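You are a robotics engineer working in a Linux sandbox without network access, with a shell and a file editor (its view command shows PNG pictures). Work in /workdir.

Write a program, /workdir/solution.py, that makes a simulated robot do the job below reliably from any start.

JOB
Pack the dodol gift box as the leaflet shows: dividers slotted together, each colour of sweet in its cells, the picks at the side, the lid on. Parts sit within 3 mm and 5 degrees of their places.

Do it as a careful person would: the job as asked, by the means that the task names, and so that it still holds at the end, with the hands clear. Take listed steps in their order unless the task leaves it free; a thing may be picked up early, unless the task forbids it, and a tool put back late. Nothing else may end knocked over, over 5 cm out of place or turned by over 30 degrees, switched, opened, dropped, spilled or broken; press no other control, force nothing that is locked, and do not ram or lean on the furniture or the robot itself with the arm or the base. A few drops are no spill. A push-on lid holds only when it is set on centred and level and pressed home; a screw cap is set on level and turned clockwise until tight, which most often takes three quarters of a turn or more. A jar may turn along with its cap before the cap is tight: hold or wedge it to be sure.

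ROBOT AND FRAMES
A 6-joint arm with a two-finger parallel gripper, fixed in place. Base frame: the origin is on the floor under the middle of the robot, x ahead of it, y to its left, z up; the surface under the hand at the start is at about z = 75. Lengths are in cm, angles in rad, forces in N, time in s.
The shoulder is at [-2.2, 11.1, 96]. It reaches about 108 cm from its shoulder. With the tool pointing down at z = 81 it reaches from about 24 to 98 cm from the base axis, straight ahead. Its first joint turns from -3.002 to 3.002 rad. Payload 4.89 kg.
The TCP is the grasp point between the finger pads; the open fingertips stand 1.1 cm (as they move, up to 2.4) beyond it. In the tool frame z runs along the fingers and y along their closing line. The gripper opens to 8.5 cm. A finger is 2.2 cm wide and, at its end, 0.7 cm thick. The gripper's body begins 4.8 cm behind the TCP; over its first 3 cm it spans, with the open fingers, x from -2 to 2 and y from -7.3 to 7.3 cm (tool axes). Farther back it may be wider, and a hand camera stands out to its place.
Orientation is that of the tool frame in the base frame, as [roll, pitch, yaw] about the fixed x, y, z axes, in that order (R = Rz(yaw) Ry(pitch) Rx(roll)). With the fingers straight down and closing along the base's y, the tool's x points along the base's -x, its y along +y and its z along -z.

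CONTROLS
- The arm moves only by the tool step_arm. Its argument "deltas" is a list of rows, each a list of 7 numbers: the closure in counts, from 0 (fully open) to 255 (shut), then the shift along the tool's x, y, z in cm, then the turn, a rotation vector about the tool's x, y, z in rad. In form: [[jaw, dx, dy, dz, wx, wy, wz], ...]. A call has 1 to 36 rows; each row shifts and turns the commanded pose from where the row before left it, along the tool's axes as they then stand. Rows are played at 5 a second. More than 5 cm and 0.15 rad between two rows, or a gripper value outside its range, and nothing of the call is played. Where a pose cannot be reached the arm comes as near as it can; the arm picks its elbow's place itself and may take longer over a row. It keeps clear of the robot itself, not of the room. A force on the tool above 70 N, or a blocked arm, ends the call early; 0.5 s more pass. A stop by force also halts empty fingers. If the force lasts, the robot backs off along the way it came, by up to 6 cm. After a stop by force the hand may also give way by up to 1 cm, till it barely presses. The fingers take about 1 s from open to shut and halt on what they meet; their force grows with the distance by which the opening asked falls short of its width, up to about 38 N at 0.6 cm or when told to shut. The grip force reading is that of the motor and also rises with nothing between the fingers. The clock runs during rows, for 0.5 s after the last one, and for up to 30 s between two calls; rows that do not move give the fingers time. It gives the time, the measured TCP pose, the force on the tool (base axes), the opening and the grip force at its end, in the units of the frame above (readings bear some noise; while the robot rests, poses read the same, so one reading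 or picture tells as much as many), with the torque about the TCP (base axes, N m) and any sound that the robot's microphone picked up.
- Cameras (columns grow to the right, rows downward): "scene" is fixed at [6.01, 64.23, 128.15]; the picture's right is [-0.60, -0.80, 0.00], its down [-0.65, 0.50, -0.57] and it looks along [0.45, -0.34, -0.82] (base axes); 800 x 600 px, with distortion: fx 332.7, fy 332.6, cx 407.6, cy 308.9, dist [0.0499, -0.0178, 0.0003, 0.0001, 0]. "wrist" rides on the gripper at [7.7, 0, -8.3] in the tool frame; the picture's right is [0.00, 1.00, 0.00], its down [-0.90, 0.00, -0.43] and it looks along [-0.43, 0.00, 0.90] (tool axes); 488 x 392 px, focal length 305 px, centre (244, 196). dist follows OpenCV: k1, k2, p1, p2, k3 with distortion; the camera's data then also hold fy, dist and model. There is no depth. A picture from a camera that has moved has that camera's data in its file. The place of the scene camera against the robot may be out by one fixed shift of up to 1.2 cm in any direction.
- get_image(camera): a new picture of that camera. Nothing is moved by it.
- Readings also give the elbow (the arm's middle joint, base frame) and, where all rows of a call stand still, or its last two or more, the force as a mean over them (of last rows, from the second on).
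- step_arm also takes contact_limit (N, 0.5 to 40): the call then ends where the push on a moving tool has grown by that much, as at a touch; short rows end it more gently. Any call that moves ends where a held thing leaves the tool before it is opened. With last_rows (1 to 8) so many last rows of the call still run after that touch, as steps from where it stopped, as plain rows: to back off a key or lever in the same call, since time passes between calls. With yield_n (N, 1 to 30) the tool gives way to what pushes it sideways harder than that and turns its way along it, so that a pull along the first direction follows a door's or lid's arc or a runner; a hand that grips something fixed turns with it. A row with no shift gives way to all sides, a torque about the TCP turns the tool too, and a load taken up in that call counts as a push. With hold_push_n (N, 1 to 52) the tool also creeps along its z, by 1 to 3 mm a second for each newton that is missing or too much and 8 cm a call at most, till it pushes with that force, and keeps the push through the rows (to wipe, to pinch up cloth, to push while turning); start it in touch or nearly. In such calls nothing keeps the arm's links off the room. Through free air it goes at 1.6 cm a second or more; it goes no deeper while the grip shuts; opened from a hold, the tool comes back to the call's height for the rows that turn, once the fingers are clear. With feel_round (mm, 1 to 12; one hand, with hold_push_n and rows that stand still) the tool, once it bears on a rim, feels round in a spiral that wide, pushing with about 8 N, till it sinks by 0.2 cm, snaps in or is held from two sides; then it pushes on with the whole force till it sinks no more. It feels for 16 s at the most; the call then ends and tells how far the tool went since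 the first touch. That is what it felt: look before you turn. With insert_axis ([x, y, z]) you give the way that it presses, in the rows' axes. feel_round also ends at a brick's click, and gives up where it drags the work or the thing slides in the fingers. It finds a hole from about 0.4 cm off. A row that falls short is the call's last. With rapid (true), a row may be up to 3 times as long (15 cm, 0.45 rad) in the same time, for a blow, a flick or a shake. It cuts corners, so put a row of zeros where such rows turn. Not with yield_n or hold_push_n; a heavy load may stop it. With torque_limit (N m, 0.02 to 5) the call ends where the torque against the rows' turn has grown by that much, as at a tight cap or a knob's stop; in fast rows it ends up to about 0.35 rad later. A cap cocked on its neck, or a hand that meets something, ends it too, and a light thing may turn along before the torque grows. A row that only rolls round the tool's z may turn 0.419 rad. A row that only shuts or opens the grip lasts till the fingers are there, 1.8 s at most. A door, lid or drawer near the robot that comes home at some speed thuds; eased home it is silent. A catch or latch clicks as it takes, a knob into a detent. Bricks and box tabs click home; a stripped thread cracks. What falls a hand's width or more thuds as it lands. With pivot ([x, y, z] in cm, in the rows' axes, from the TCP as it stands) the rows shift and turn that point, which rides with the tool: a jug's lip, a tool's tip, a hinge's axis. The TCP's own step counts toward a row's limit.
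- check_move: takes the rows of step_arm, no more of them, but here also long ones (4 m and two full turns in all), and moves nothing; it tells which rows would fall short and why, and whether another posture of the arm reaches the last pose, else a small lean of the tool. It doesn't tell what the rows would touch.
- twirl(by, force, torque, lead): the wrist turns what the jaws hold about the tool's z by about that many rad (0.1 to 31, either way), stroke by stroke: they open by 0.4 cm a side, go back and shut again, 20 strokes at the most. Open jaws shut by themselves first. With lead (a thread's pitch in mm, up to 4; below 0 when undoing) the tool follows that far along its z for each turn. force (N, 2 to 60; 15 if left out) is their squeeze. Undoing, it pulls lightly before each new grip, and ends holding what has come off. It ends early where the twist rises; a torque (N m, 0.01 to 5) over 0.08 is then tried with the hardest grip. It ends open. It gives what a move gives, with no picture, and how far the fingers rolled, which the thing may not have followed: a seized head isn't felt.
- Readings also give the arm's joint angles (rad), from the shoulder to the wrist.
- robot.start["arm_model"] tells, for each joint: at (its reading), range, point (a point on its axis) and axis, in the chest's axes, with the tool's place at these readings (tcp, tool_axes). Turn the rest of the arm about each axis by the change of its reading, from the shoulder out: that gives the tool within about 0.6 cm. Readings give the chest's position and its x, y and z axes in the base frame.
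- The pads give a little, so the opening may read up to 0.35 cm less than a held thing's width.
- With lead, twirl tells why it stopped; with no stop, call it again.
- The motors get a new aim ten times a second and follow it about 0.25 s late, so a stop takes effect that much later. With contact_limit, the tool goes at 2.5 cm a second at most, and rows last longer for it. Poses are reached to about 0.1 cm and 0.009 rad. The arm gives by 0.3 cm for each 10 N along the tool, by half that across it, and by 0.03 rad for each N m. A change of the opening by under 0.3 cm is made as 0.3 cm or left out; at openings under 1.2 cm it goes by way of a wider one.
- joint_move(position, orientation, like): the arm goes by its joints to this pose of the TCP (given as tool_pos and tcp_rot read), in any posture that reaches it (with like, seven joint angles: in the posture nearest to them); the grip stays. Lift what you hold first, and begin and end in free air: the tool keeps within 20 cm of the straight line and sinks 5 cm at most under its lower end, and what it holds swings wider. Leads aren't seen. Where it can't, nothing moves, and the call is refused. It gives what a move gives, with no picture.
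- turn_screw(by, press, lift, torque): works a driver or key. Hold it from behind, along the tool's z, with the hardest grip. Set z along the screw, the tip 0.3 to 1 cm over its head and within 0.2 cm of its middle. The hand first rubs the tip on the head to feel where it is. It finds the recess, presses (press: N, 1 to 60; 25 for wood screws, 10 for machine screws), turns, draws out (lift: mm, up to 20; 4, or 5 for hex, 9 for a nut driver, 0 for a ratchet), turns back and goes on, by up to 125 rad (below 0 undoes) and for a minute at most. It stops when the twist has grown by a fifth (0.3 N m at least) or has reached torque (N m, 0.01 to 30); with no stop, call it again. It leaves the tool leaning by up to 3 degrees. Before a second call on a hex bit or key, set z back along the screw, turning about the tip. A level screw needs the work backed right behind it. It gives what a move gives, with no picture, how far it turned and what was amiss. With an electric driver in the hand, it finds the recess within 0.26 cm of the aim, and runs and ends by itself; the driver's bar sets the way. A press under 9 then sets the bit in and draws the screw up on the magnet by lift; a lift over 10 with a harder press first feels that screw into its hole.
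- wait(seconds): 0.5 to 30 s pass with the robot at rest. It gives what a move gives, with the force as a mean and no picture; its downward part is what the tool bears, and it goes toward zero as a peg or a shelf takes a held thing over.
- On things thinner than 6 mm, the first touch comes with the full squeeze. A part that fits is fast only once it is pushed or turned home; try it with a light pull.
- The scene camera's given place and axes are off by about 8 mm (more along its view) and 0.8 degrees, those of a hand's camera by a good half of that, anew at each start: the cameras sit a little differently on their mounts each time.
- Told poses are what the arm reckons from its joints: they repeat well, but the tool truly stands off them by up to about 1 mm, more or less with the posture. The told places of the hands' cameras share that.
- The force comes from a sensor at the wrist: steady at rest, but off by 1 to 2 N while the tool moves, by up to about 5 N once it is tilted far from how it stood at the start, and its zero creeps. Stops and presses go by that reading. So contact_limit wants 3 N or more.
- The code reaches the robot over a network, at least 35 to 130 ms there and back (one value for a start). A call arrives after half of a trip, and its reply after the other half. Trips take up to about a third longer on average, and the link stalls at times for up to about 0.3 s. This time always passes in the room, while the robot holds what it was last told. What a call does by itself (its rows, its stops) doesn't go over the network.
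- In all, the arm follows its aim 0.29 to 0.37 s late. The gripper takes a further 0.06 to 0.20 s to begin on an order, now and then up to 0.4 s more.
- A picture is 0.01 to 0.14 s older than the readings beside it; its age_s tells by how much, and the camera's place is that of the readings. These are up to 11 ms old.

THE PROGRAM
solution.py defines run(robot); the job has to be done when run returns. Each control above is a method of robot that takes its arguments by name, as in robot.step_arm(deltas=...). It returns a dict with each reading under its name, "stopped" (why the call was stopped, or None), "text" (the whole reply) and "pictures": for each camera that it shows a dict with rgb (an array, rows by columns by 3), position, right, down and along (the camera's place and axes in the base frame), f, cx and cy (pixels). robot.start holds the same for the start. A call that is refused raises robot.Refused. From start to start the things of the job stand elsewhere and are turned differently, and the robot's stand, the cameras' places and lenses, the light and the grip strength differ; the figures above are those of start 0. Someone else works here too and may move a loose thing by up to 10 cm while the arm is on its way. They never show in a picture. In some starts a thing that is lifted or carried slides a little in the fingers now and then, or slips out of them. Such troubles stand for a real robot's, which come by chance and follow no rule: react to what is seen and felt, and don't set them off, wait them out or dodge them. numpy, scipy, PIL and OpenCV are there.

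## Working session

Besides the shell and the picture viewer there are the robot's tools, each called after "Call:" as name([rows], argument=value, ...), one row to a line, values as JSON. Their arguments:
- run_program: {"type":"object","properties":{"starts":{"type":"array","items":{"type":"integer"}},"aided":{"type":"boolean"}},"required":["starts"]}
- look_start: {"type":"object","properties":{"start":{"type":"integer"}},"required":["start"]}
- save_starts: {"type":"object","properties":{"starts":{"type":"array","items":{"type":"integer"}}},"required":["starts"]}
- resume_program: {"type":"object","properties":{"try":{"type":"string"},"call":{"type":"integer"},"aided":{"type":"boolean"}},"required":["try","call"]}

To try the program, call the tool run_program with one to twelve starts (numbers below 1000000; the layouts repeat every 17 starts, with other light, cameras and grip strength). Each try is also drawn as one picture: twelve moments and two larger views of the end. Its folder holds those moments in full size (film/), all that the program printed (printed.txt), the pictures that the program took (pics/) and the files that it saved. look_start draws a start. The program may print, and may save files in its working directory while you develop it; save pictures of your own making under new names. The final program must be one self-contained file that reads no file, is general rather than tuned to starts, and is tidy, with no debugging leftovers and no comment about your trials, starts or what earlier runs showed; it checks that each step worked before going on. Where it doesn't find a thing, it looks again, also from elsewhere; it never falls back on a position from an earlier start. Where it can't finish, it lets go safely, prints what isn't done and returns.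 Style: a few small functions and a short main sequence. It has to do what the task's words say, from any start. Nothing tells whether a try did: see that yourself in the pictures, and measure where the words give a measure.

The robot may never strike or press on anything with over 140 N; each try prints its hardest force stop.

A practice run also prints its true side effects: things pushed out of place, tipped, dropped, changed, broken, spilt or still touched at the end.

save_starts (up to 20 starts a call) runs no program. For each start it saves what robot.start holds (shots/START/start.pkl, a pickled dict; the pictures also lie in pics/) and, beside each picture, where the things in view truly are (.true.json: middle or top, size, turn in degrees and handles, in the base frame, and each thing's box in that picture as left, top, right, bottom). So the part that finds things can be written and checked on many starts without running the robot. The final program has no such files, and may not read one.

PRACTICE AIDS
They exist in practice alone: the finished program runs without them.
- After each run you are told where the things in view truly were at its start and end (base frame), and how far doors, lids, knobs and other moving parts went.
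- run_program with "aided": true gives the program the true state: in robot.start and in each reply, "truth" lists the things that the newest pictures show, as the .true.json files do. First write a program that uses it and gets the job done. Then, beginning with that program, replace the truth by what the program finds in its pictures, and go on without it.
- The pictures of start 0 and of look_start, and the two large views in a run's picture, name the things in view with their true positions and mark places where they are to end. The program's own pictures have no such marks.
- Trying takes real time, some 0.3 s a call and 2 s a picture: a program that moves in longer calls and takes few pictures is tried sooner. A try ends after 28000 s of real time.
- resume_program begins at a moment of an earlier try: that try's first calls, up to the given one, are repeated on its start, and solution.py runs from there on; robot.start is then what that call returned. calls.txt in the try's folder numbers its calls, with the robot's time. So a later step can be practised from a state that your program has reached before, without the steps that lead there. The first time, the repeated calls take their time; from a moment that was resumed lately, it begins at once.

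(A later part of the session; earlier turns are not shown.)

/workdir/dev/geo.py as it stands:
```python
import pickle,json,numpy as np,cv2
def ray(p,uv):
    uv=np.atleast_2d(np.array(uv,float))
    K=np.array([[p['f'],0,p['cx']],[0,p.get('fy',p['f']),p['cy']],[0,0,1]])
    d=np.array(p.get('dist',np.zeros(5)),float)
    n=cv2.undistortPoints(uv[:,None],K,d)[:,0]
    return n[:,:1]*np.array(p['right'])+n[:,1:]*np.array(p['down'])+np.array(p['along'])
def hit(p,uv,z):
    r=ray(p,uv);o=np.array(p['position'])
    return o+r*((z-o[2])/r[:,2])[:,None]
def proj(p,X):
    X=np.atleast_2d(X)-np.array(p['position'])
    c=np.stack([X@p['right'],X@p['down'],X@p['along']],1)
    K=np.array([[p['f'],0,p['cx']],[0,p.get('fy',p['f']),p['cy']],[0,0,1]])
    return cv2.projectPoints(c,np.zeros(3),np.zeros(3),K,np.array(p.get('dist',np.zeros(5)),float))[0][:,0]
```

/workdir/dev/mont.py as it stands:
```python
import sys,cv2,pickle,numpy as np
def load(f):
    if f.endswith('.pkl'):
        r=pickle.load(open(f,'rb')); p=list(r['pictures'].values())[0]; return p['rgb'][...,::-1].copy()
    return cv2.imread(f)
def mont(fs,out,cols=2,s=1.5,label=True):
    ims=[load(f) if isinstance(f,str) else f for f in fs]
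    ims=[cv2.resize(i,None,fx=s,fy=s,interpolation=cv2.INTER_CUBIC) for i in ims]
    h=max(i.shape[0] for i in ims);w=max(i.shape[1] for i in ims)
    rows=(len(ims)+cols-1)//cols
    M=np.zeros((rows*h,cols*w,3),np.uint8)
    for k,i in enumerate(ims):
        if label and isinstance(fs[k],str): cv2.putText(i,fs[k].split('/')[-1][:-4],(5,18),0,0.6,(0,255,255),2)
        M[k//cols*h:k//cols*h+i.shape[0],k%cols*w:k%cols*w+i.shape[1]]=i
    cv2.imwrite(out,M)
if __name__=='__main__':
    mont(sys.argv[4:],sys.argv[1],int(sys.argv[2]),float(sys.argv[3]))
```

View /workdir/v.png

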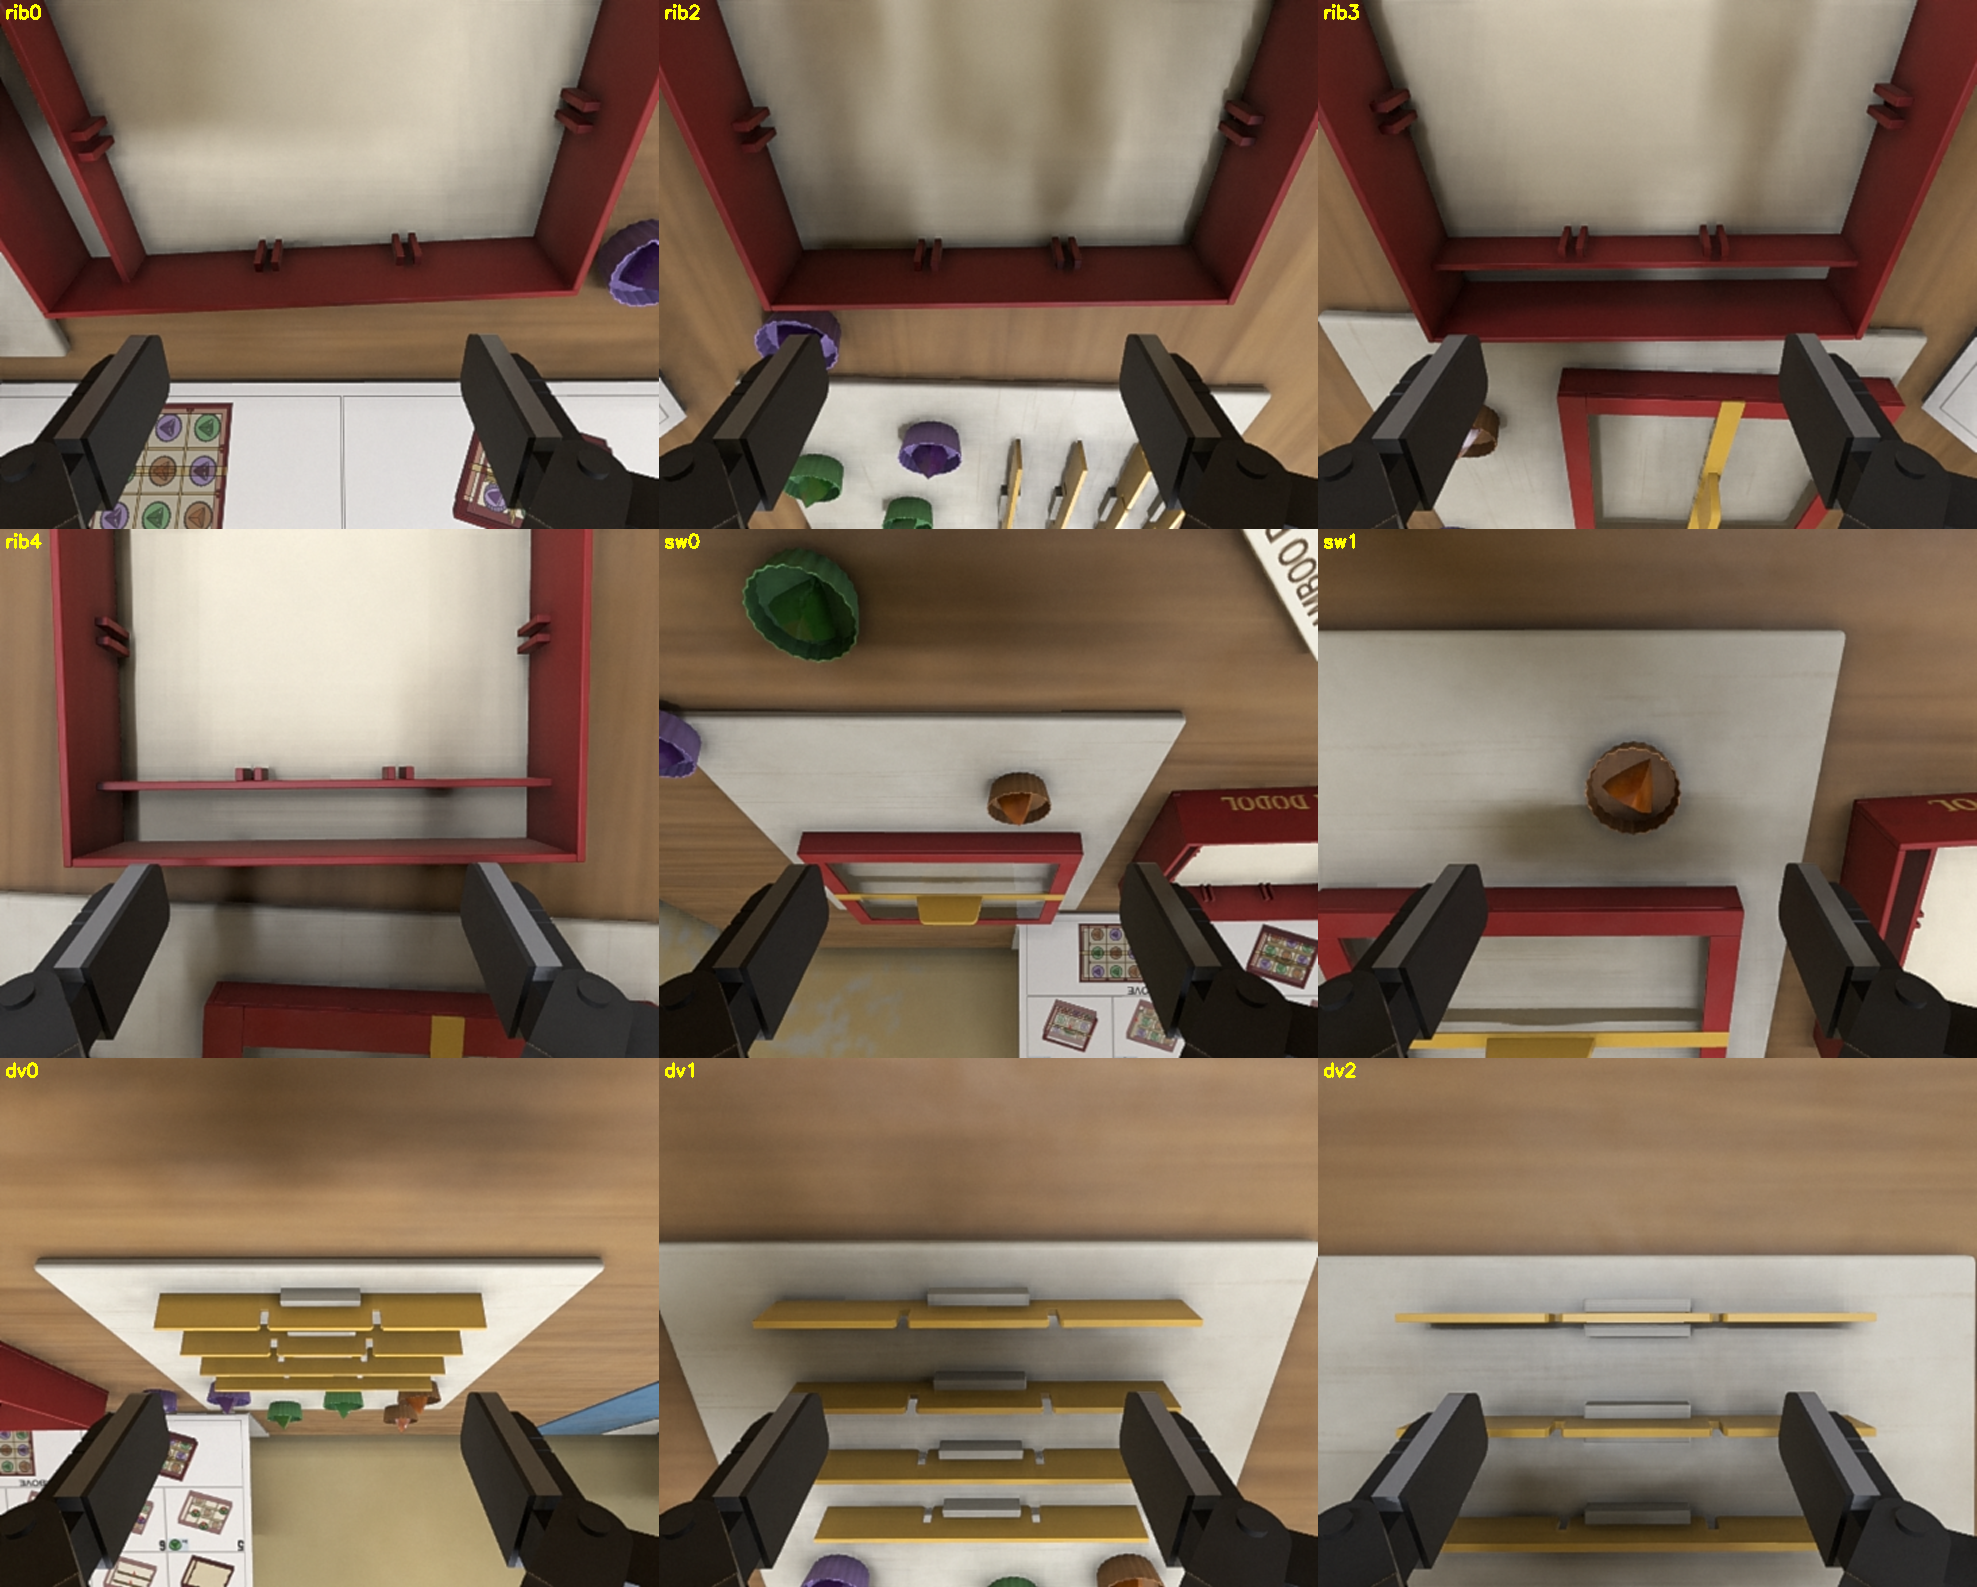

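```bash
cd /workdir
cat > dev/fit0.py <<'E'
import pickle,numpy as np,cv2
from scipy.spatial.transform import Rotation as Rot
from scipy.optimize import least_squares
from scipy.ndimage import map_coordinates
def load(f):
    p=pickle.load(open(f,'rb'))['pictures']['wrist']
    A=np.array([p['right'],p['down'],p['along']]).T
    u,_,vt=np.linalg.svd(A); p['A']=u@vt
    return p
def cam(p,c):
    return p['position']+p['A']@c[:3], p['A']@Rot.from_rotvec(c[3:6]).as_matrix()
def proj(p,c,X):
    o,A=cam(p,c); Y=(X-o)@A
    return np.stack([p['cx']+p['f']*Y[:,0]/Y[:,2],p['cy']+p['f']*Y[:,1]/Y[:,2]],1)
def fingers(uv):
    u=np.abs(uv[:,0]-237);v=uv[:,1]
    return ((v>240)&(u>98))|(uv[:,0]<4)|(uv[:,0]>483)|(v<4)|(v>387)
def find(G,uv,n,r):
    s=np.arange(-r-2,r+2.01,0.25);t=np.stack([-n[:,1],n[:,0]],1)
    P=uv[:,None,None]+s[None,:,None,None]*n[:,None,None]+np.array([-1.5,0,1.5])[None,None,:,None]*t[:,None,None]
    I=map_coordinates(G,[P[...,1],P[...,0]],order=1,mode='nearest').mean(2)
    D=I[:,8:]-I[:,:-8]; sd=s[4:-4]
    k=np.clip(D.argmax(1),1,len(sd)-2);i=np.arange(len(k))
    W=np.clip(D-0.5*D[i,k][:,None],0,None)*(np.abs(sd[None]-sd[k][:,None])<=2)
    return (W*sd).sum(1)/(W.sum(1)+1e-9),D[i,k]
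E
cat > dev/cal1.py <<'E'
import sys; sys.path.insert(0,'dev')
from fit0 import *
ps=[load(f'runs/004_start0/{n}.pkl') for n in [f'cal{k}' for k in range(7)]+['rib0','rib1','rib2','rib3','rib4']]+[load(f'runs/003_start0/{n}.pkl') for n in ('box_top','box_obl','box_obl2')]
# params: cam6, x,y,yaw, ztop, hx,hy, floor z, ix0, ix1, iy, chan x
names='x y yaw ztop hx hy zf ix0 ix1 iy'.split()
x=np.array([0,0,0,0,0,0, 61.3,11,np.radians(-87),79,9.95,8.7,75.3,-9.7,7.2,8.45])
def model(x):
    cx,cy,yaw,zt,hx,hy,zf,ix0,ix1,iy=x[6:]
    t=np.linspace(-0.93,0.93,30);o=np.ones_like(t)
    P=[];N=[];K=[]
    for s in (1,-1):
        P+=[np.stack([s*hx*o,t*8.7,zt*o],1),np.stack([t*9.95,s*hy*o,zt*o],1)];N+=[np.outer(o,[s,0,0]),np.outer(o,[0,s,0])];K+=[0*o,0*o]
        P+=[np.stack([-1.25+t*8.4,s*iy*o,zf*o],1)];N+=[np.outer(o,[0,-s,0])];K+=[o]
    P+=[np.stack([ix0*o,t*8.4,zf*o],1),np.stack([ix1*o,t*8.4,zf*o],1)];N+=[np.outer(o,[1,0,0]),np.outer(o,[-1,0,0])];K+=[o,o]
    R=Rot.from_euler('z',yaw).as_matrix()
    return np.vstack(P)@R.T+[cx,cy,0],np.vstack(N)@R.T,np.concatenate(K)
for r in (12,6,3,2,2):
    P,N,K=model(x);obs=[]
    for p in ps:
        o,A=cam(p,x[:6]);side=((o-P)*N).sum(1)
        uv=proj(p,x[:6],P);T=np.cross(N,[0,0,1]);t=proj(p,x[:6],P+0.1*T)-uv;t/=np.linalg.norm(t,axis=1)[:,None]
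        n=np.stack([-t[:,1],t[:,0]],1);n*=np.sign(((proj(p,x[:6],P+0.1*N)-uv)*n).sum(1))[:,None]
        ok=np.where(K==0,side<-1,side>1.5)&~fingers(uv)&(((P-o)@A[:,2])>3)
        d,st=find(p['rgb'][...,1].astype(float),uv,n,r);ok&=st>15
        obs.append((ok,(uv+d[:,None]*n)[ok],n[ok]))
    def res(x):
        P,_,_=model(x)
        return np.concatenate([((proj(p,x[:6],P[ok])-m)*n).sum(1) for p,(ok,m,n) in zip(ps,obs)])
    s=least_squares(res,x,loss='cauchy',f_scale=max(0.3,r/6));x=s.x
    print(r,len(s.fun),np.median(abs(s.fun)),np.round(x[:3],3),np.round(x[3:6],4),dict(zip(names,np.round(x[6:],3).tolist())),np.degrees(x[8]))
np.save('dev/cal0.npy',x)
k=0
for p,(ok,m,n) in zip(ps,obs):
    f=s.fun[k:k+ok.sum()];k+=ok.sum();print(ok.sum(),np.round(np.median(abs(f)),2),end='; ')
E
python3 dev/cal1.py
```

```text
12 2423 0.7454897437649013 [0.339 0.135 0.057] [-0.0058  0.0049  0.0025] {'x': 61.48, 'y': 10.891, 'yaw': -1.516, 'ztop': 78.888, 'hx': 9.731, 'hy': 8.58, 'zf': 75.553, 'ix0': -9.572, 'ix1': 7.079, 'iy': 8.083} -86.8552783619038
6 2448 0.3088409541465662 [0.431 0.111 0.045] [-0.0065  0.0023  0.0007] {'x': 61.554, 'y': 10.921, 'yaw': -1.513, 'ztop': 78.851, 'hx': 9.715, 'hy': 8.71, 'zf': 75.453, 'ix0': -9.608, 'ix1': 7.146, 'iy': 8.098} -86.67772620005502
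3 2340 0.201667316485618 [0.426 0.127 0.028] [-0.0062  0.0026  0.0005] {'x': 61.574, 'y': 10.927, 'yaw': -1.512, 'ztop': 78.892, 'hx': 9.697, 'hy': 8.734, 'zf': 75.457, 'ix0': -9.611, 'ix1': 7.159, 'iy': 8.098} -86.65833876039672
2 2217 0.17768293569326377 [0.422 0.131 0.024] [-0.0062  0.0027  0.0007] {'x': 61.584, 'y': 10.928, 'yaw': -1.513, 'ztop': 78.905, 'hx': 9.692, 'hy': 8.742, 'zf': 75.459, 'ix0': -9.613, 'ix1': 7.162, 'iy': 8.092} -86.66353601255543
2 2178 0.17220835074436175 [0.42  0.134 0.02 ] [-0.0061  0.0028  0.0009] {'x': 61.587, 'y': 10.928, 'yaw': -1.513, 'ztop': 78.913, 'hx': 9.691, 'hy': 8.745, 'zf': 75.461, 'ix0': -9.614, 'ix1': 7.162, 'iy': 8.09} -86.66827213568308
214 0.13; 190 0.16; 200 0.19; 182 0.13; 182 0.19; 176 0.21; 186 0.18; 77 0.13; 85 0.18; 95 0.13; 74 0.27; 57 0.44; 185 0.13; 134 0.21; 141 0.17; 
```

```bash
cd /workdir; cat >> dev/cal1.py <<'E'
from mont import mont
ims=[]
for i in (3,5,8,11):
    p=ps[i];im=cv2.resize(p['rgb'][...,::-1],None,fx=2,fy=2,interpolation=cv2.INTER_CUBIC)
    P,N,K=model(x)
    for u,k in zip(proj(p,x[:6],P)[obs[i][0]],K[obs[i][0]]): cv2.circle(im,tuple(np.round(u*2+.5).astype(int).tolist()),1,(0,255,0) if k else (255,255,0),-1)
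    ims.append(im[:620])
mont(ims,'v.png',2,1)
E
python3 dev/cal1.py >/dev/null
```

```text
(no output)
```

View /workdir/v.png

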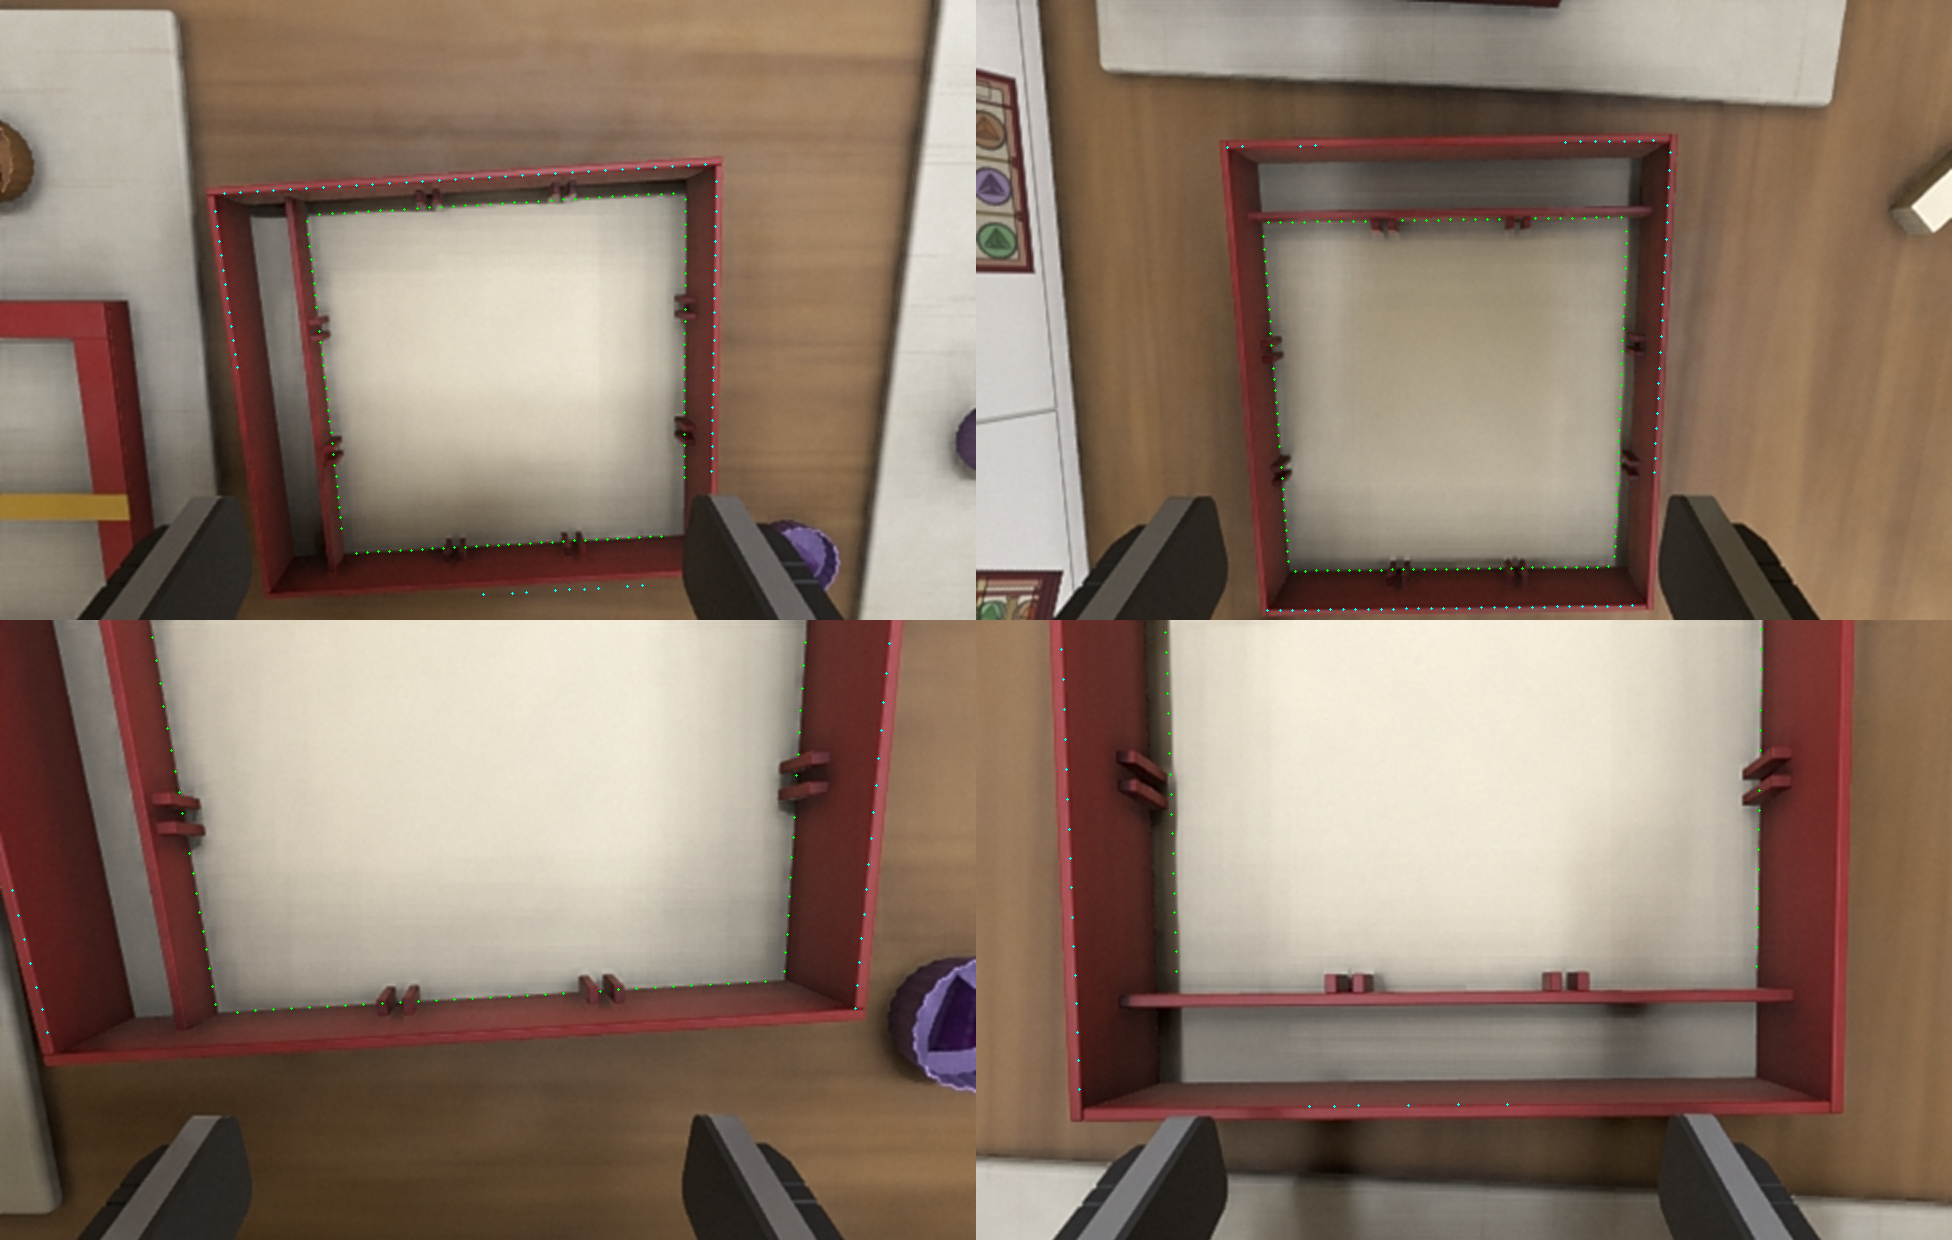

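```bash
cd /workdir; sed -i "s/find(p\['rgb'\]\[...,1\].astype(float),uv,n,r);ok&=st>15/find(p['rgb'].astype(float)@[-1,2,-1],uv,n,r);ok\&=st>15/" dev/cal1.py; python3 dev/cal1.py
```

```text
12 2339 0.4138641097162703 [ 0.535  0.142 -0.029] [-0.006  -0.002  -0.0028] {'x': 61.286, 'y': 10.892, 'yaw': -1.509, 'ztop': 78.973, 'hx': 9.953, 'hy': 8.694, 'zf': 75.028, 'ix0': -10.439, 'ix1': 7.381, 'iy': 8.68} -86.46830125108937
6 2250 0.19887951839498935 [ 0.416  0.162 -0.013] [-0.0052  0.003   0.0005] {'x': 61.295, 'y': 10.895, 'yaw': -1.512, 'ztop': 78.967, 'hx': 9.945, 'hy': 8.688, 'zf': 75.328, 'ix0': -10.527, 'ix1': 7.254, 'iy': 8.491} -86.63114897438759
3 2126 0.15937118327313565 [ 0.414  0.177 -0.004] [-0.0046  0.0031  0.0006] {'x': 61.297, 'y': 10.897, 'yaw': -1.512, 'ztop': 78.967, 'hx': 9.941, 'hy': 8.686, 'zf': 75.437, 'ix0': -10.561, 'ix1': 7.202, 'iy': 8.431} -86.64314188492067
2 2081 0.15174745747785473 [ 0.411  0.181 -0.003] [-0.0045  0.0032  0.0008] {'x': 61.297, 'y': 10.897, 'yaw': -1.512, 'ztop': 78.969, 'hx': 9.939, 'hy': 8.685, 'zf': 75.456, 'ix0': -10.562, 'ix1': 7.192, 'iy': 8.422} -86.65530939686904
2 2082 0.15236023567997736 [ 0.411  0.181 -0.003] [-0.0045  0.0032  0.0008] {'x': 61.297, 'y': 10.897, 'yaw': -1.512, 'ztop': 78.969, 'hx': 9.939, 'hy': 8.685, 'zf': 75.456, 'ix0': -10.562, 'ix1': 7.192, 'iy': 8.422} -86.65573750812169
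210 0.1; 190 0.17; 208 0.17; 178 0.16; 178 0.14; 165 0.18; 174 0.16; 84 0.16; 87 0.15; 56 0.17; 81 0.16; 75 0.27; 185 0.16; 114 0.16; 97 0.09; 
```

```bash
cd /workdir; sed -i "s/^x=np.array(\[0,0,0,0,0,0, 61.3,11,np.radians(-87)/x=np.array([0.41,0.18,0,-.0045,.0032,0, 61.3,10.9,np.radians(-86.65)/; s/for r in (12,6,3,2,2)/for r in (3,2,2)/" dev/cal1.py; python3 dev/cal1.py | head -3
cat > dev/rect.py <<'E'
from fit0 import *
def rect(p,c,o,ex,ey,xr,yr,s=100,tick=0.5,gain=1.0):
    xs=np.arange(xr[0],xr[1],1/s);ys=np.arange(yr[1],yr[0],-1/s)
    X=np.array(o)+xs[None,:,None]*np.array(ex)+ys[:,None,None]*np.array(ey)
    uv=proj(p,c,X.reshape(-1,3)).reshape(len(ys),len(xs),2).astype(np.float32)
    im=cv2.remap(p['rgb'][...,::-1].copy(),uv[...,0],uv[...,1],cv2.INTER_CUBIC)
    im=np.clip(im*gain,0,255).astype(np.uint8)
    for a in np.arange(np.ceil(xr[0]/tick)*tick,xr[1],tick):
        for b in np.arange(np.ceil(yr[0]/tick)*tick,yr[1],tick):
            cv2.circle(im,(int(round((a-xr[0])*s)),int(round((yr[1]-b)*s))),1,(255,255,0),-1)
        if abs(a-round(a))<1e-6: cv2.putText(im,'%g'%a,(int((a-xr[0])*s)-5,12),0,0.45,(0,255,255),1)
    for b in np.arange(np.ceil(yr[0]),yr[1],1): cv2.putText(im,'%g'%b,(2,int((yr[1]-b)*s)+4),0,0.45,(0,255,255),1)
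    return im
E
cat > dev/m1.py <<'E'
import sys; sys.path.insert(0,'dev')
from rect import *
from mont import mont
x=np.load('dev/cal0.npy');c=x[:6];R=Rot.from_euler('z',x[8]).as_matrix();o=np.array([x[6],x[7],0]);X,Y,Z=R.T
L=lambda n:load(f'runs/004_start0/{n}.pkl')
o1=o-1.25*X
ims=[rect(L('rib0'),c,o1+7.95*Y+75*Z,X,Z,(-4.5,4.5),(-0.3,3.2),gain=2),
 rect(L('rib3'),c,o1+7.95*X+75*Z,Y,Z,(-4.5,4.5),(-0.3,3.2),gain=2),
 rect(L('rib4'),c,o1+77.4*Z,Y,X,(-4.5,4.5),(7.3,10.8),gain=1.3),
 rect(L('rib3'),c,o1+8.45*X+75*Z,Y,Z,(0,9),(-0.3,3.2),gain=2),
 rect(L('dv0'),c,[46.35,43.6,75.8],[0,1,0],Z,(-4.5,4.5),(-0.7,2.8)),
 rect(L('dv2'),c,[46.5,43.6,77.8],[0,1,0],[-1,0,0],(0,9),(-1.7,1.8)),
 rect(L('sw0'),c,[51.7,-9.8,75.8],[0,1,0],Z,(-4.5,4.5),(-1,3.5)),
 rect(L('sw2'),c,[51.7,-9.8,77.4],[0,1,0],[-1,0,0],(-4.5,4.5),(-2.25,2.25)),
]
mont(ims,'v.png',2,1)
E
python3 dev/m1.py
```

```text
3 2153 0.15069916593445046 [ 0.414  0.181 -0.009] [-0.0045  0.003   0.0007] {'x': 61.297, 'y': 10.897, 'yaw': -1.512, 'ztop': 78.972, 'hx': 9.941, 'hy': 8.686, 'zf': 75.446, 'ix0': -9.676, 'ix1': 7.2, 'iy': 8.429} -86.64811699796994
2 2117 0.1433009111481221 [ 0.41   0.185 -0.009] [-0.0043  0.0032  0.0009] {'x': 61.298, 'y': 10.897, 'yaw': -1.513, 'ztop': 78.974, 'hx': 9.94, 'hy': 8.685, 'zf': 75.462, 'ix0': -9.67, 'ix1': 7.192, 'iy': 8.422} -86.6635068641482
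2 2119 0.14345459048239437 [ 0.41   0.185 -0.008] [-0.0043  0.0032  0.001 ] {'x': 61.298, 'y': 10.897, 'yaw': -1.513, 'ztop': 78.974, 'hx': 9.94, 'hy': 8.685, 'zf': 75.462, 'ix0': -9.669, 'ix1': 7.192, 'iy': 8.422} -86.66445899946734
```

View /workdir/v.png

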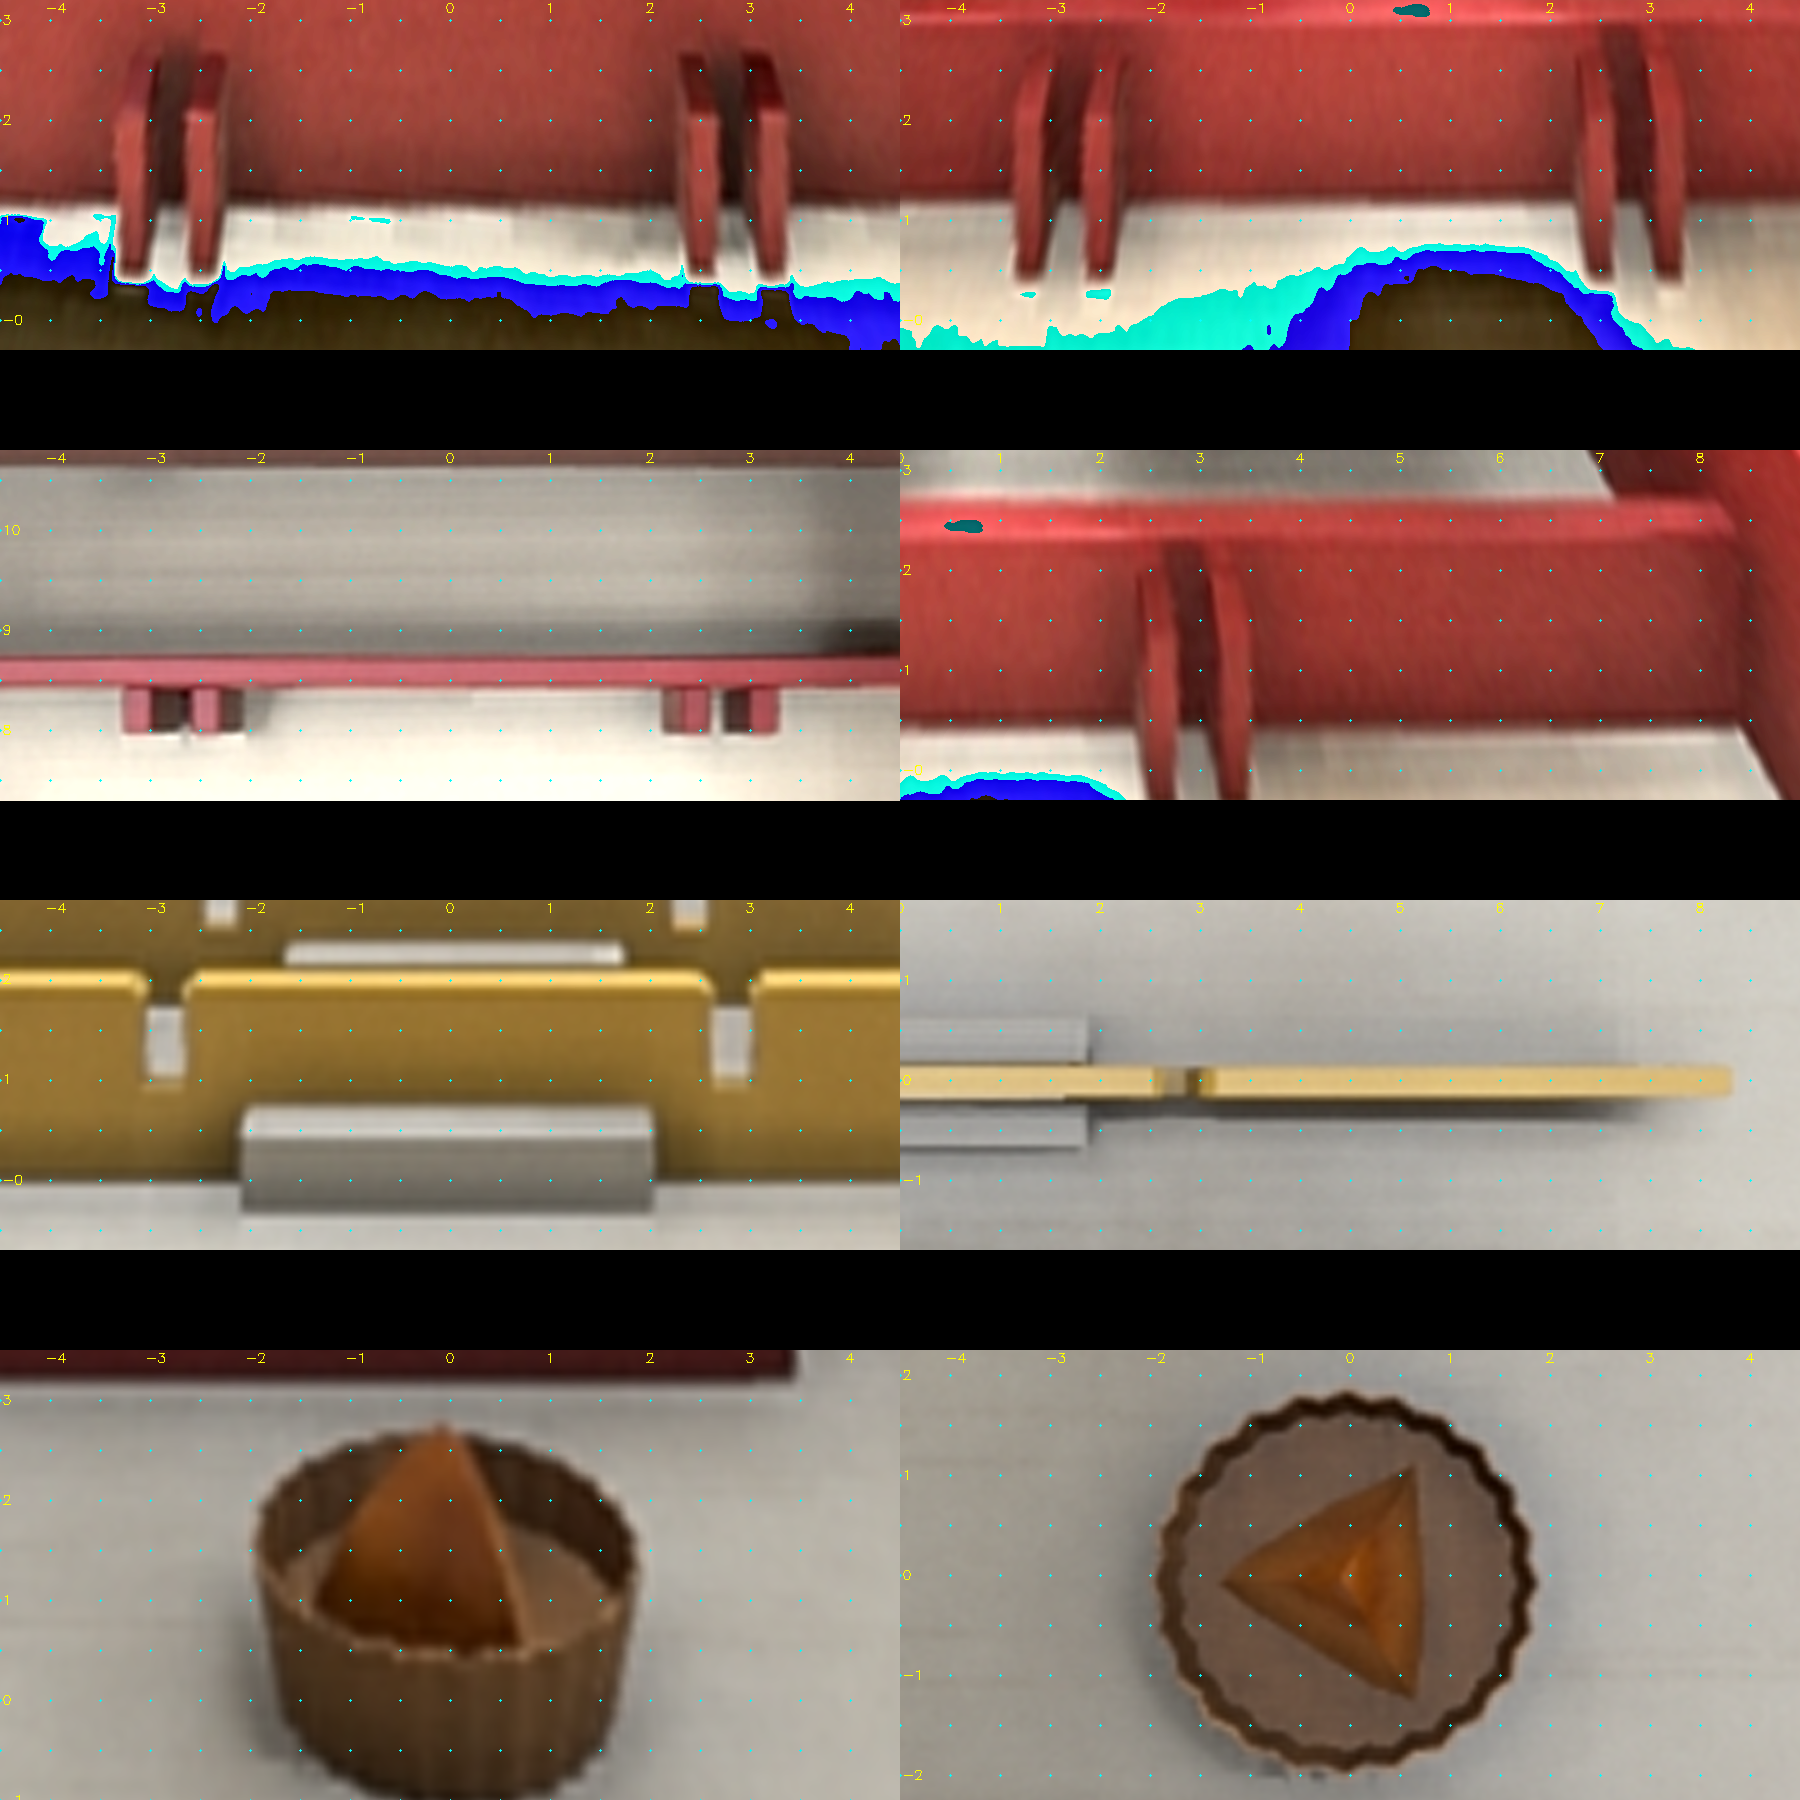

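```bash
cd /workdir
cat > dev/base.py <<'E'
import numpy as np, cv2, pickle
from scipy.spatial.transform import Rotation as Rot

def down(yaw, lean=0.0):
    R0 = np.diag([-1.0, 1.0, -1.0])
    return Rot.from_euler('z', yaw).as_matrix() @ Rot.from_euler('y', -lean).as_matrix() @ R0

class Arm:
    def __init__(s, robot):
        s.r = robot; s.jaw = 0; s.take(robot.start); s.cp=s.p.copy(); s.cR=s.R.copy(); s.log=[]; s.quiet=False
    def take(s, rep):
        s.rep = rep
        s.p = np.array(rep['tool_pos'], float)
        s.R = Rot.from_euler('xyz', rep['tcp_rot']).as_matrix()
        return rep
    def rows(s, p0, R0, p, R, step, turn=0.14):
        w = Rot.from_matrix(R0.T @ R).as_rotvec()
        n = max(1, int(np.ceil(max(np.linalg.norm(p - p0) / step, np.linalg.norm(w) / turn))))
        out = []
        for i in range(n):
            Ri = R0 @ Rot.from_rotvec(w * i / n).as_matrix()
            out.append([s.jaw, *(Ri.T @ (p - p0) / n), *(w / n)])
        return [[float(v) for v in r] for r in out]
    def go(s, p, R=None, step=4.0, hold=0, **kw):
        p = np.array(p, float); R = s.cR if R is None else R
        rows = s.rows(s.cp, s.cR, p, R, step) + [[s.jaw,0,0,0,0,0,0]]*hold
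        for k in range(0, len(rows), 36):
            rep = s.take(s.r.step_arm(deltas=rows[k:k + 36], **kw))
            if rep['stopped']: break
        if rep['stopped']:
            d=(p-s.cp)/np.linalg.norm(p-s.cp); s.cp=s.cp+d*((s.p-s.cp)@d)
        else: s.cp, s.cR = p, R
        s.log.append((s.cp.copy(), s.cR.copy(), s.p.copy(), s.R.copy(), rep['joint angles'], hold))
        if not s.quiet: print('go', np.round(p,2), '->', s.p, 'rot err', np.round(Rot.from_matrix(s.R@R.T).as_rotvec(),4), 'F', rep['force'], 'gap', rep['finger_gap'], rep['grasp_force'], rep['stopped'], 't', rep['time'])
        return rep
    def grip(s, jaw, n=1):
        s.jaw = jaw
        rep = s.take(s.r.step_arm(deltas=[[jaw,0,0,0,0,0,0]]*n))
        print('grip', jaw, rep['finger_gap'], rep['grasp_force'], rep['force'], s.p)
        return rep
    def pic(s, name, cam='wrist'):
        rep = s.r.get_image(camera=cam)
        pickle.dump(rep, open(f'{name}.pkl', 'wb'))
        return rep
    def cam_at(s, target, dist, yaw, lean):
        R = down(yaw, lean)
        along = R @ np.array([-0.43, 0, 0.903])
        c = np.array(target) - dist * along
        return c - R @ np.array([7.7, 0, -8.3]), R
E
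cat > dev/x3.py <<'E'
def run(robot):
    a = Arm(robot); a.quiet=True
    P=np.array([60.,11,88]); rng=np.random.default_rng(0)
    a.go(P, down(0))
    for i in list(range(1,25))+list(range(23,-1,-1)):
        a.go(P+[0,0.025*i,0], down(0.0015*i))
    for i in list(range(1,16))+list(range(14,-1,-1)):
        a.go(P+[0.03*i,0,0], down(0))
    for sc in (0.1,0.4,3):
        for i in range(16):
            a.go(P+sc*rng.uniform(-1,1,3), down(sc*0.04*rng.uniform(-1,1)))
            if i%2: a.go(a.cp, a.cR, hold=2)
    pickle.dump((a.log,robot.start['arm_model']),open('log.pkl','wb'))
    a.quiet=False
    S=np.array([39.5,-18.4,0])
    a.go(S+[0,0,90],down(0)); a.grip(100)
    a.go(S+[0,0,75+2.28+0.7])
    for j in (130,140,150,160): a.grip(j)
    a.pic('g0'); a.go(S+[0,0,83]); a.pic('g1'); a.pic('g1s','scene')
    a.go(S+[0,0,75+2.28+0.7])
    for j in (150,140,130,100): a.grip(j)
    a.go(S+[0,0,83]); a.pic('g2')
    a.go(S+[0,0,75+2.28+1.2])
    for j in (137,147,157,200): a.grip(j)
    a.go(S+[0,0,83]); a.pic('g3')
    a.go(S+[0,0,75+2.28+1.2]); a.grip(100)
    a.go(S+[0,0,75+2.35+1.7])
    for j in (137,160,175,190,205,220): 
        if a.grip(j)['grasp_force']>5: break
    a.pic('g4'); a.grip(100)
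    a.go(S+[0,0,83]); a.pic('g5')
E
cat dev/base.py dev/x3.py > solution.py
```

```text
(no output)
```

Call:
run_program(starts=[0], aided=true)

```text
start 0: the program ran to its end; ended at 203 s after 188 calls; force stops 0; side effects: none; picture: runs/005_start0/film.png
truly, at the start (base frame, cm): red gift box middle [61.3, 11.0, 77.0], turned -87.0 degrees; slotted card divider middle [46.5, 43.7, 76.8], turned -90.0 degrees; slotted card divider middle [50.5, 43.7, 76.8], turned -90.0 degrees; slotted card divider middle [54.5, 43.7, 76.8], turned -90.0 degrees; slotted card divider middle [58.5, 43.7, 76.8], turned -90.0 degrees; brown soursop sweet middle [73.6, 52.1, 77.3], turned -19.0 degrees; brown soursop sweet middle [64.0, 52.2, 77.3], turned 51.0 degrees; brown soursop sweet middle [51.7, -9.7, 77.3], turned -90.0 degrees; green pandan sweet middle [72.0, 39.4, 77.3], turned 148.0 degrees; green pandan sweet middle [66.1, 45.5, 77.3], turned -10.0 degrees; green pandan sweet middle [39.5, -18.3, 76.5], turned 147.0 degrees; purple yam sweet middle [70.2, 26.3, 76.5], turned -41.0 degrees; purple yam sweet middle [64.0, 35.2, 77.3], turned 145.0 degrees; purple yam sweet middle [46.5, -28.3, 77.3], turned 148.0 degrees; bamboo pick packet middle [37.3, -1.8, 75.8], turned -132.0 degrees; window lid middle [66.7, -15.0, 77.9], turned -90.0 degrees
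truly, at the end (base frame, cm): red gift box middle [61.3, 11.0, 77.0], turned -87.0 degrees; slotted card divider middle [46.5, 43.7, 76.8], turned -90.0 degrees; slotted card divider middle [50.5, 43.7, 76.8], turned -90.0 degrees; slotted card divider middle [54.5, 43.7, 76.8], turned -90.0 degrees; slotted card divider middle [58.5, 43.7, 76.8], turned -90.0 degrees; brown soursop sweet middle [73.6, 52.1, 77.3], turned -19.0 degrees; brown soursop sweet middle [64.0, 52.2, 77.3], turned 51.0 degrees; brown soursop sweet middle [51.7, -9.7, 77.3], turned -90.0 degrees; green pandan sweet middle [72.0, 39.4, 77.3], turned 148.0 degrees; green pandan sweet middle [66.1, 45.5, 77.3], turned -10.0 degrees; green pandan sweet middle [39.5, -18.4, 76.5], turned 145.0 degrees; purple yam sweet middle [70.2, 26.3, 76.5], turned -41.0 degrees; purple yam sweet middle [64.0, 35.2, 77.3], turned 145.0 degrees; purple yam sweet middle [46.5, -28.3, 77.3], turned 148.0 degrees; bamboo pick packet middle [37.3, -1.8, 75.8], turned -132.0 degrees; window lid middle [66.7, -15.0, 77.9], turned -90.0 degrees
go [ 39.5 -18.4  90. ] -> [ 39.37 -18.34  89.97] rot err [ 0.0026 -0.004  -0.0016] F [-0.6, 0.2, -0.9] gap 8.51 0.1 None t 162.0
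grip 100 5.25 0.0 [-0.2, 0.0, -1.3] [ 39.36 -18.33  90.  ]
go [ 39.5  -18.4   77.98] -> [ 39.4  -18.39  78.05] rot err [-0.0006  0.     -0.0016] F [0.9, 0.0, 0.1] gap 5.25 0.1 None t 165.1
grip 130 4.22 0.1 [0.6, -0.1, 0.3] [ 39.41 -18.39  78.04]
grip 140 3.84 0.0 [0.8, 0.0, 0.4] [ 39.41 -18.39  78.04]
grip 150 3.71 9.9 [0.8, 0.0, 0.1] [ 39.41 -18.39  78.05]
grip 160 3.71 22.7 [0.8, -0.1, 0.0] [ 39.41 -18.39  78.06]
go [ 39.5 -18.4  83. ] -> [ 39.39 -18.34  83.  ] rot err [-0.0006 -0.002  -0.0016] F [0.2, -0.3, -0.8] gap 3.71 22.4 None t 172.4
go [ 39.5  -18.4   77.98] -> [ 39.41 -18.38  78.05] rot err [-0.0006 -0.002  -0.0016] F [0.2, -0.2, 0.2] gap 3.71 22.9 None t 173.9
grip 150 3.71 8.4 [0.5, -0.5, 0.3] [ 39.4  -18.38  78.04]
grip 140 3.87 0.0 [0.2, -0.5, 0.3] [ 39.4  -18.38  78.05]
grip 130 4.16 0.1 [0.4, -0.4, 0.3] [ 39.4  -18.38  78.05]
grip 100 5.15 0.0 [0.2, -0.4, 0.5] [ 39.4  -18.38  78.05]
go [ 39.5 -18.4  83. ] -> [ 39.38 -18.34  83.06] rot err [-0.0006 -0.002  -0.0016] F [0.8, -1.0, -0.3] gap 5.15 0.0 None t 180.8
go [ 39.5  -18.4   78.48] -> [ 39.4  -18.37  78.46] rot err [-0.0006 -0.002  -0.0016] F [-0.3, -0.5, 0.2] gap 5.15 0.0 None t 182.1
grip 137 3.97 0.0 [-0.6, -0.6, -0.2] [ 39.39 -18.35  78.56]
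grip 147 3.71 4.6 [-0.8, -0.7, -0.1] [ 39.39 -18.35  78.56]
grip 157 3.71 21.0 [-0.6, -0.1, 3.2] [ 39.39 -18.36  78.56]
grip 200 3.71 36.9 [-0.5, -0.1, 3.5] [ 39.4  -18.36  78.57]
go [ 39.5 -18.4  83. ] -> [ 39.36 -18.33  83.07] rot err [-0.0006 -0.002  -0.0016] F [0.0, -0.5, -1.3] gap 3.71 37.0 None t 189.6
go [ 39.5  -18.4   78.48] -> [ 39.39 -18.34  78.58] rot err [ 0.0016 -0.002  -0.0016] F [-0.1, -0.1, -0.2] gap 3.71 36.6 None t 190.8
grip 100 5.18 0.0 [-0.1, -0.6, -0.4] [ 39.38 -18.34  78.57]
go [ 39.5  -18.4   79.05] -> [ 39.45 -18.4   79.11] rot err [ 0.0016 -0.002  -0.0016] F [0.1, 0.3, -1.3] gap 5.18 0.1 None t 192.9
grip 137 3.9 0.0 [0.2, 0.4, -0.7] [ 39.44 -18.39  79.09]
grip 160 3.2 0.0 [0.0, 0.4, -0.7] [ 39.44 -18.39  79.09]
grip 175 2.72 0.1 [-0.1, 0.3, -0.7] [ 39.44 -18.39  79.09]
grip 190 2.21 0.1 [0.2, 0.4, -0.9] [ 39.44 -18.39  79.09]
grip 205 1.76 6.4 [0.4, -0.8, 0.9] [ 39.46 -18.39  79.25]
grip 100 5.15 0.1 [0.3, -0.8, -0.8] [ 39.46 -18.39  79.26]
go [ 39.5 -18.4  83. ] -> [ 39.44 -18.38  83.15] rot err [-0.0016 -0.005  -0.0004] F [0.5, 0.0, -1.5] gap 5.15 0.2 None t 202.7
```

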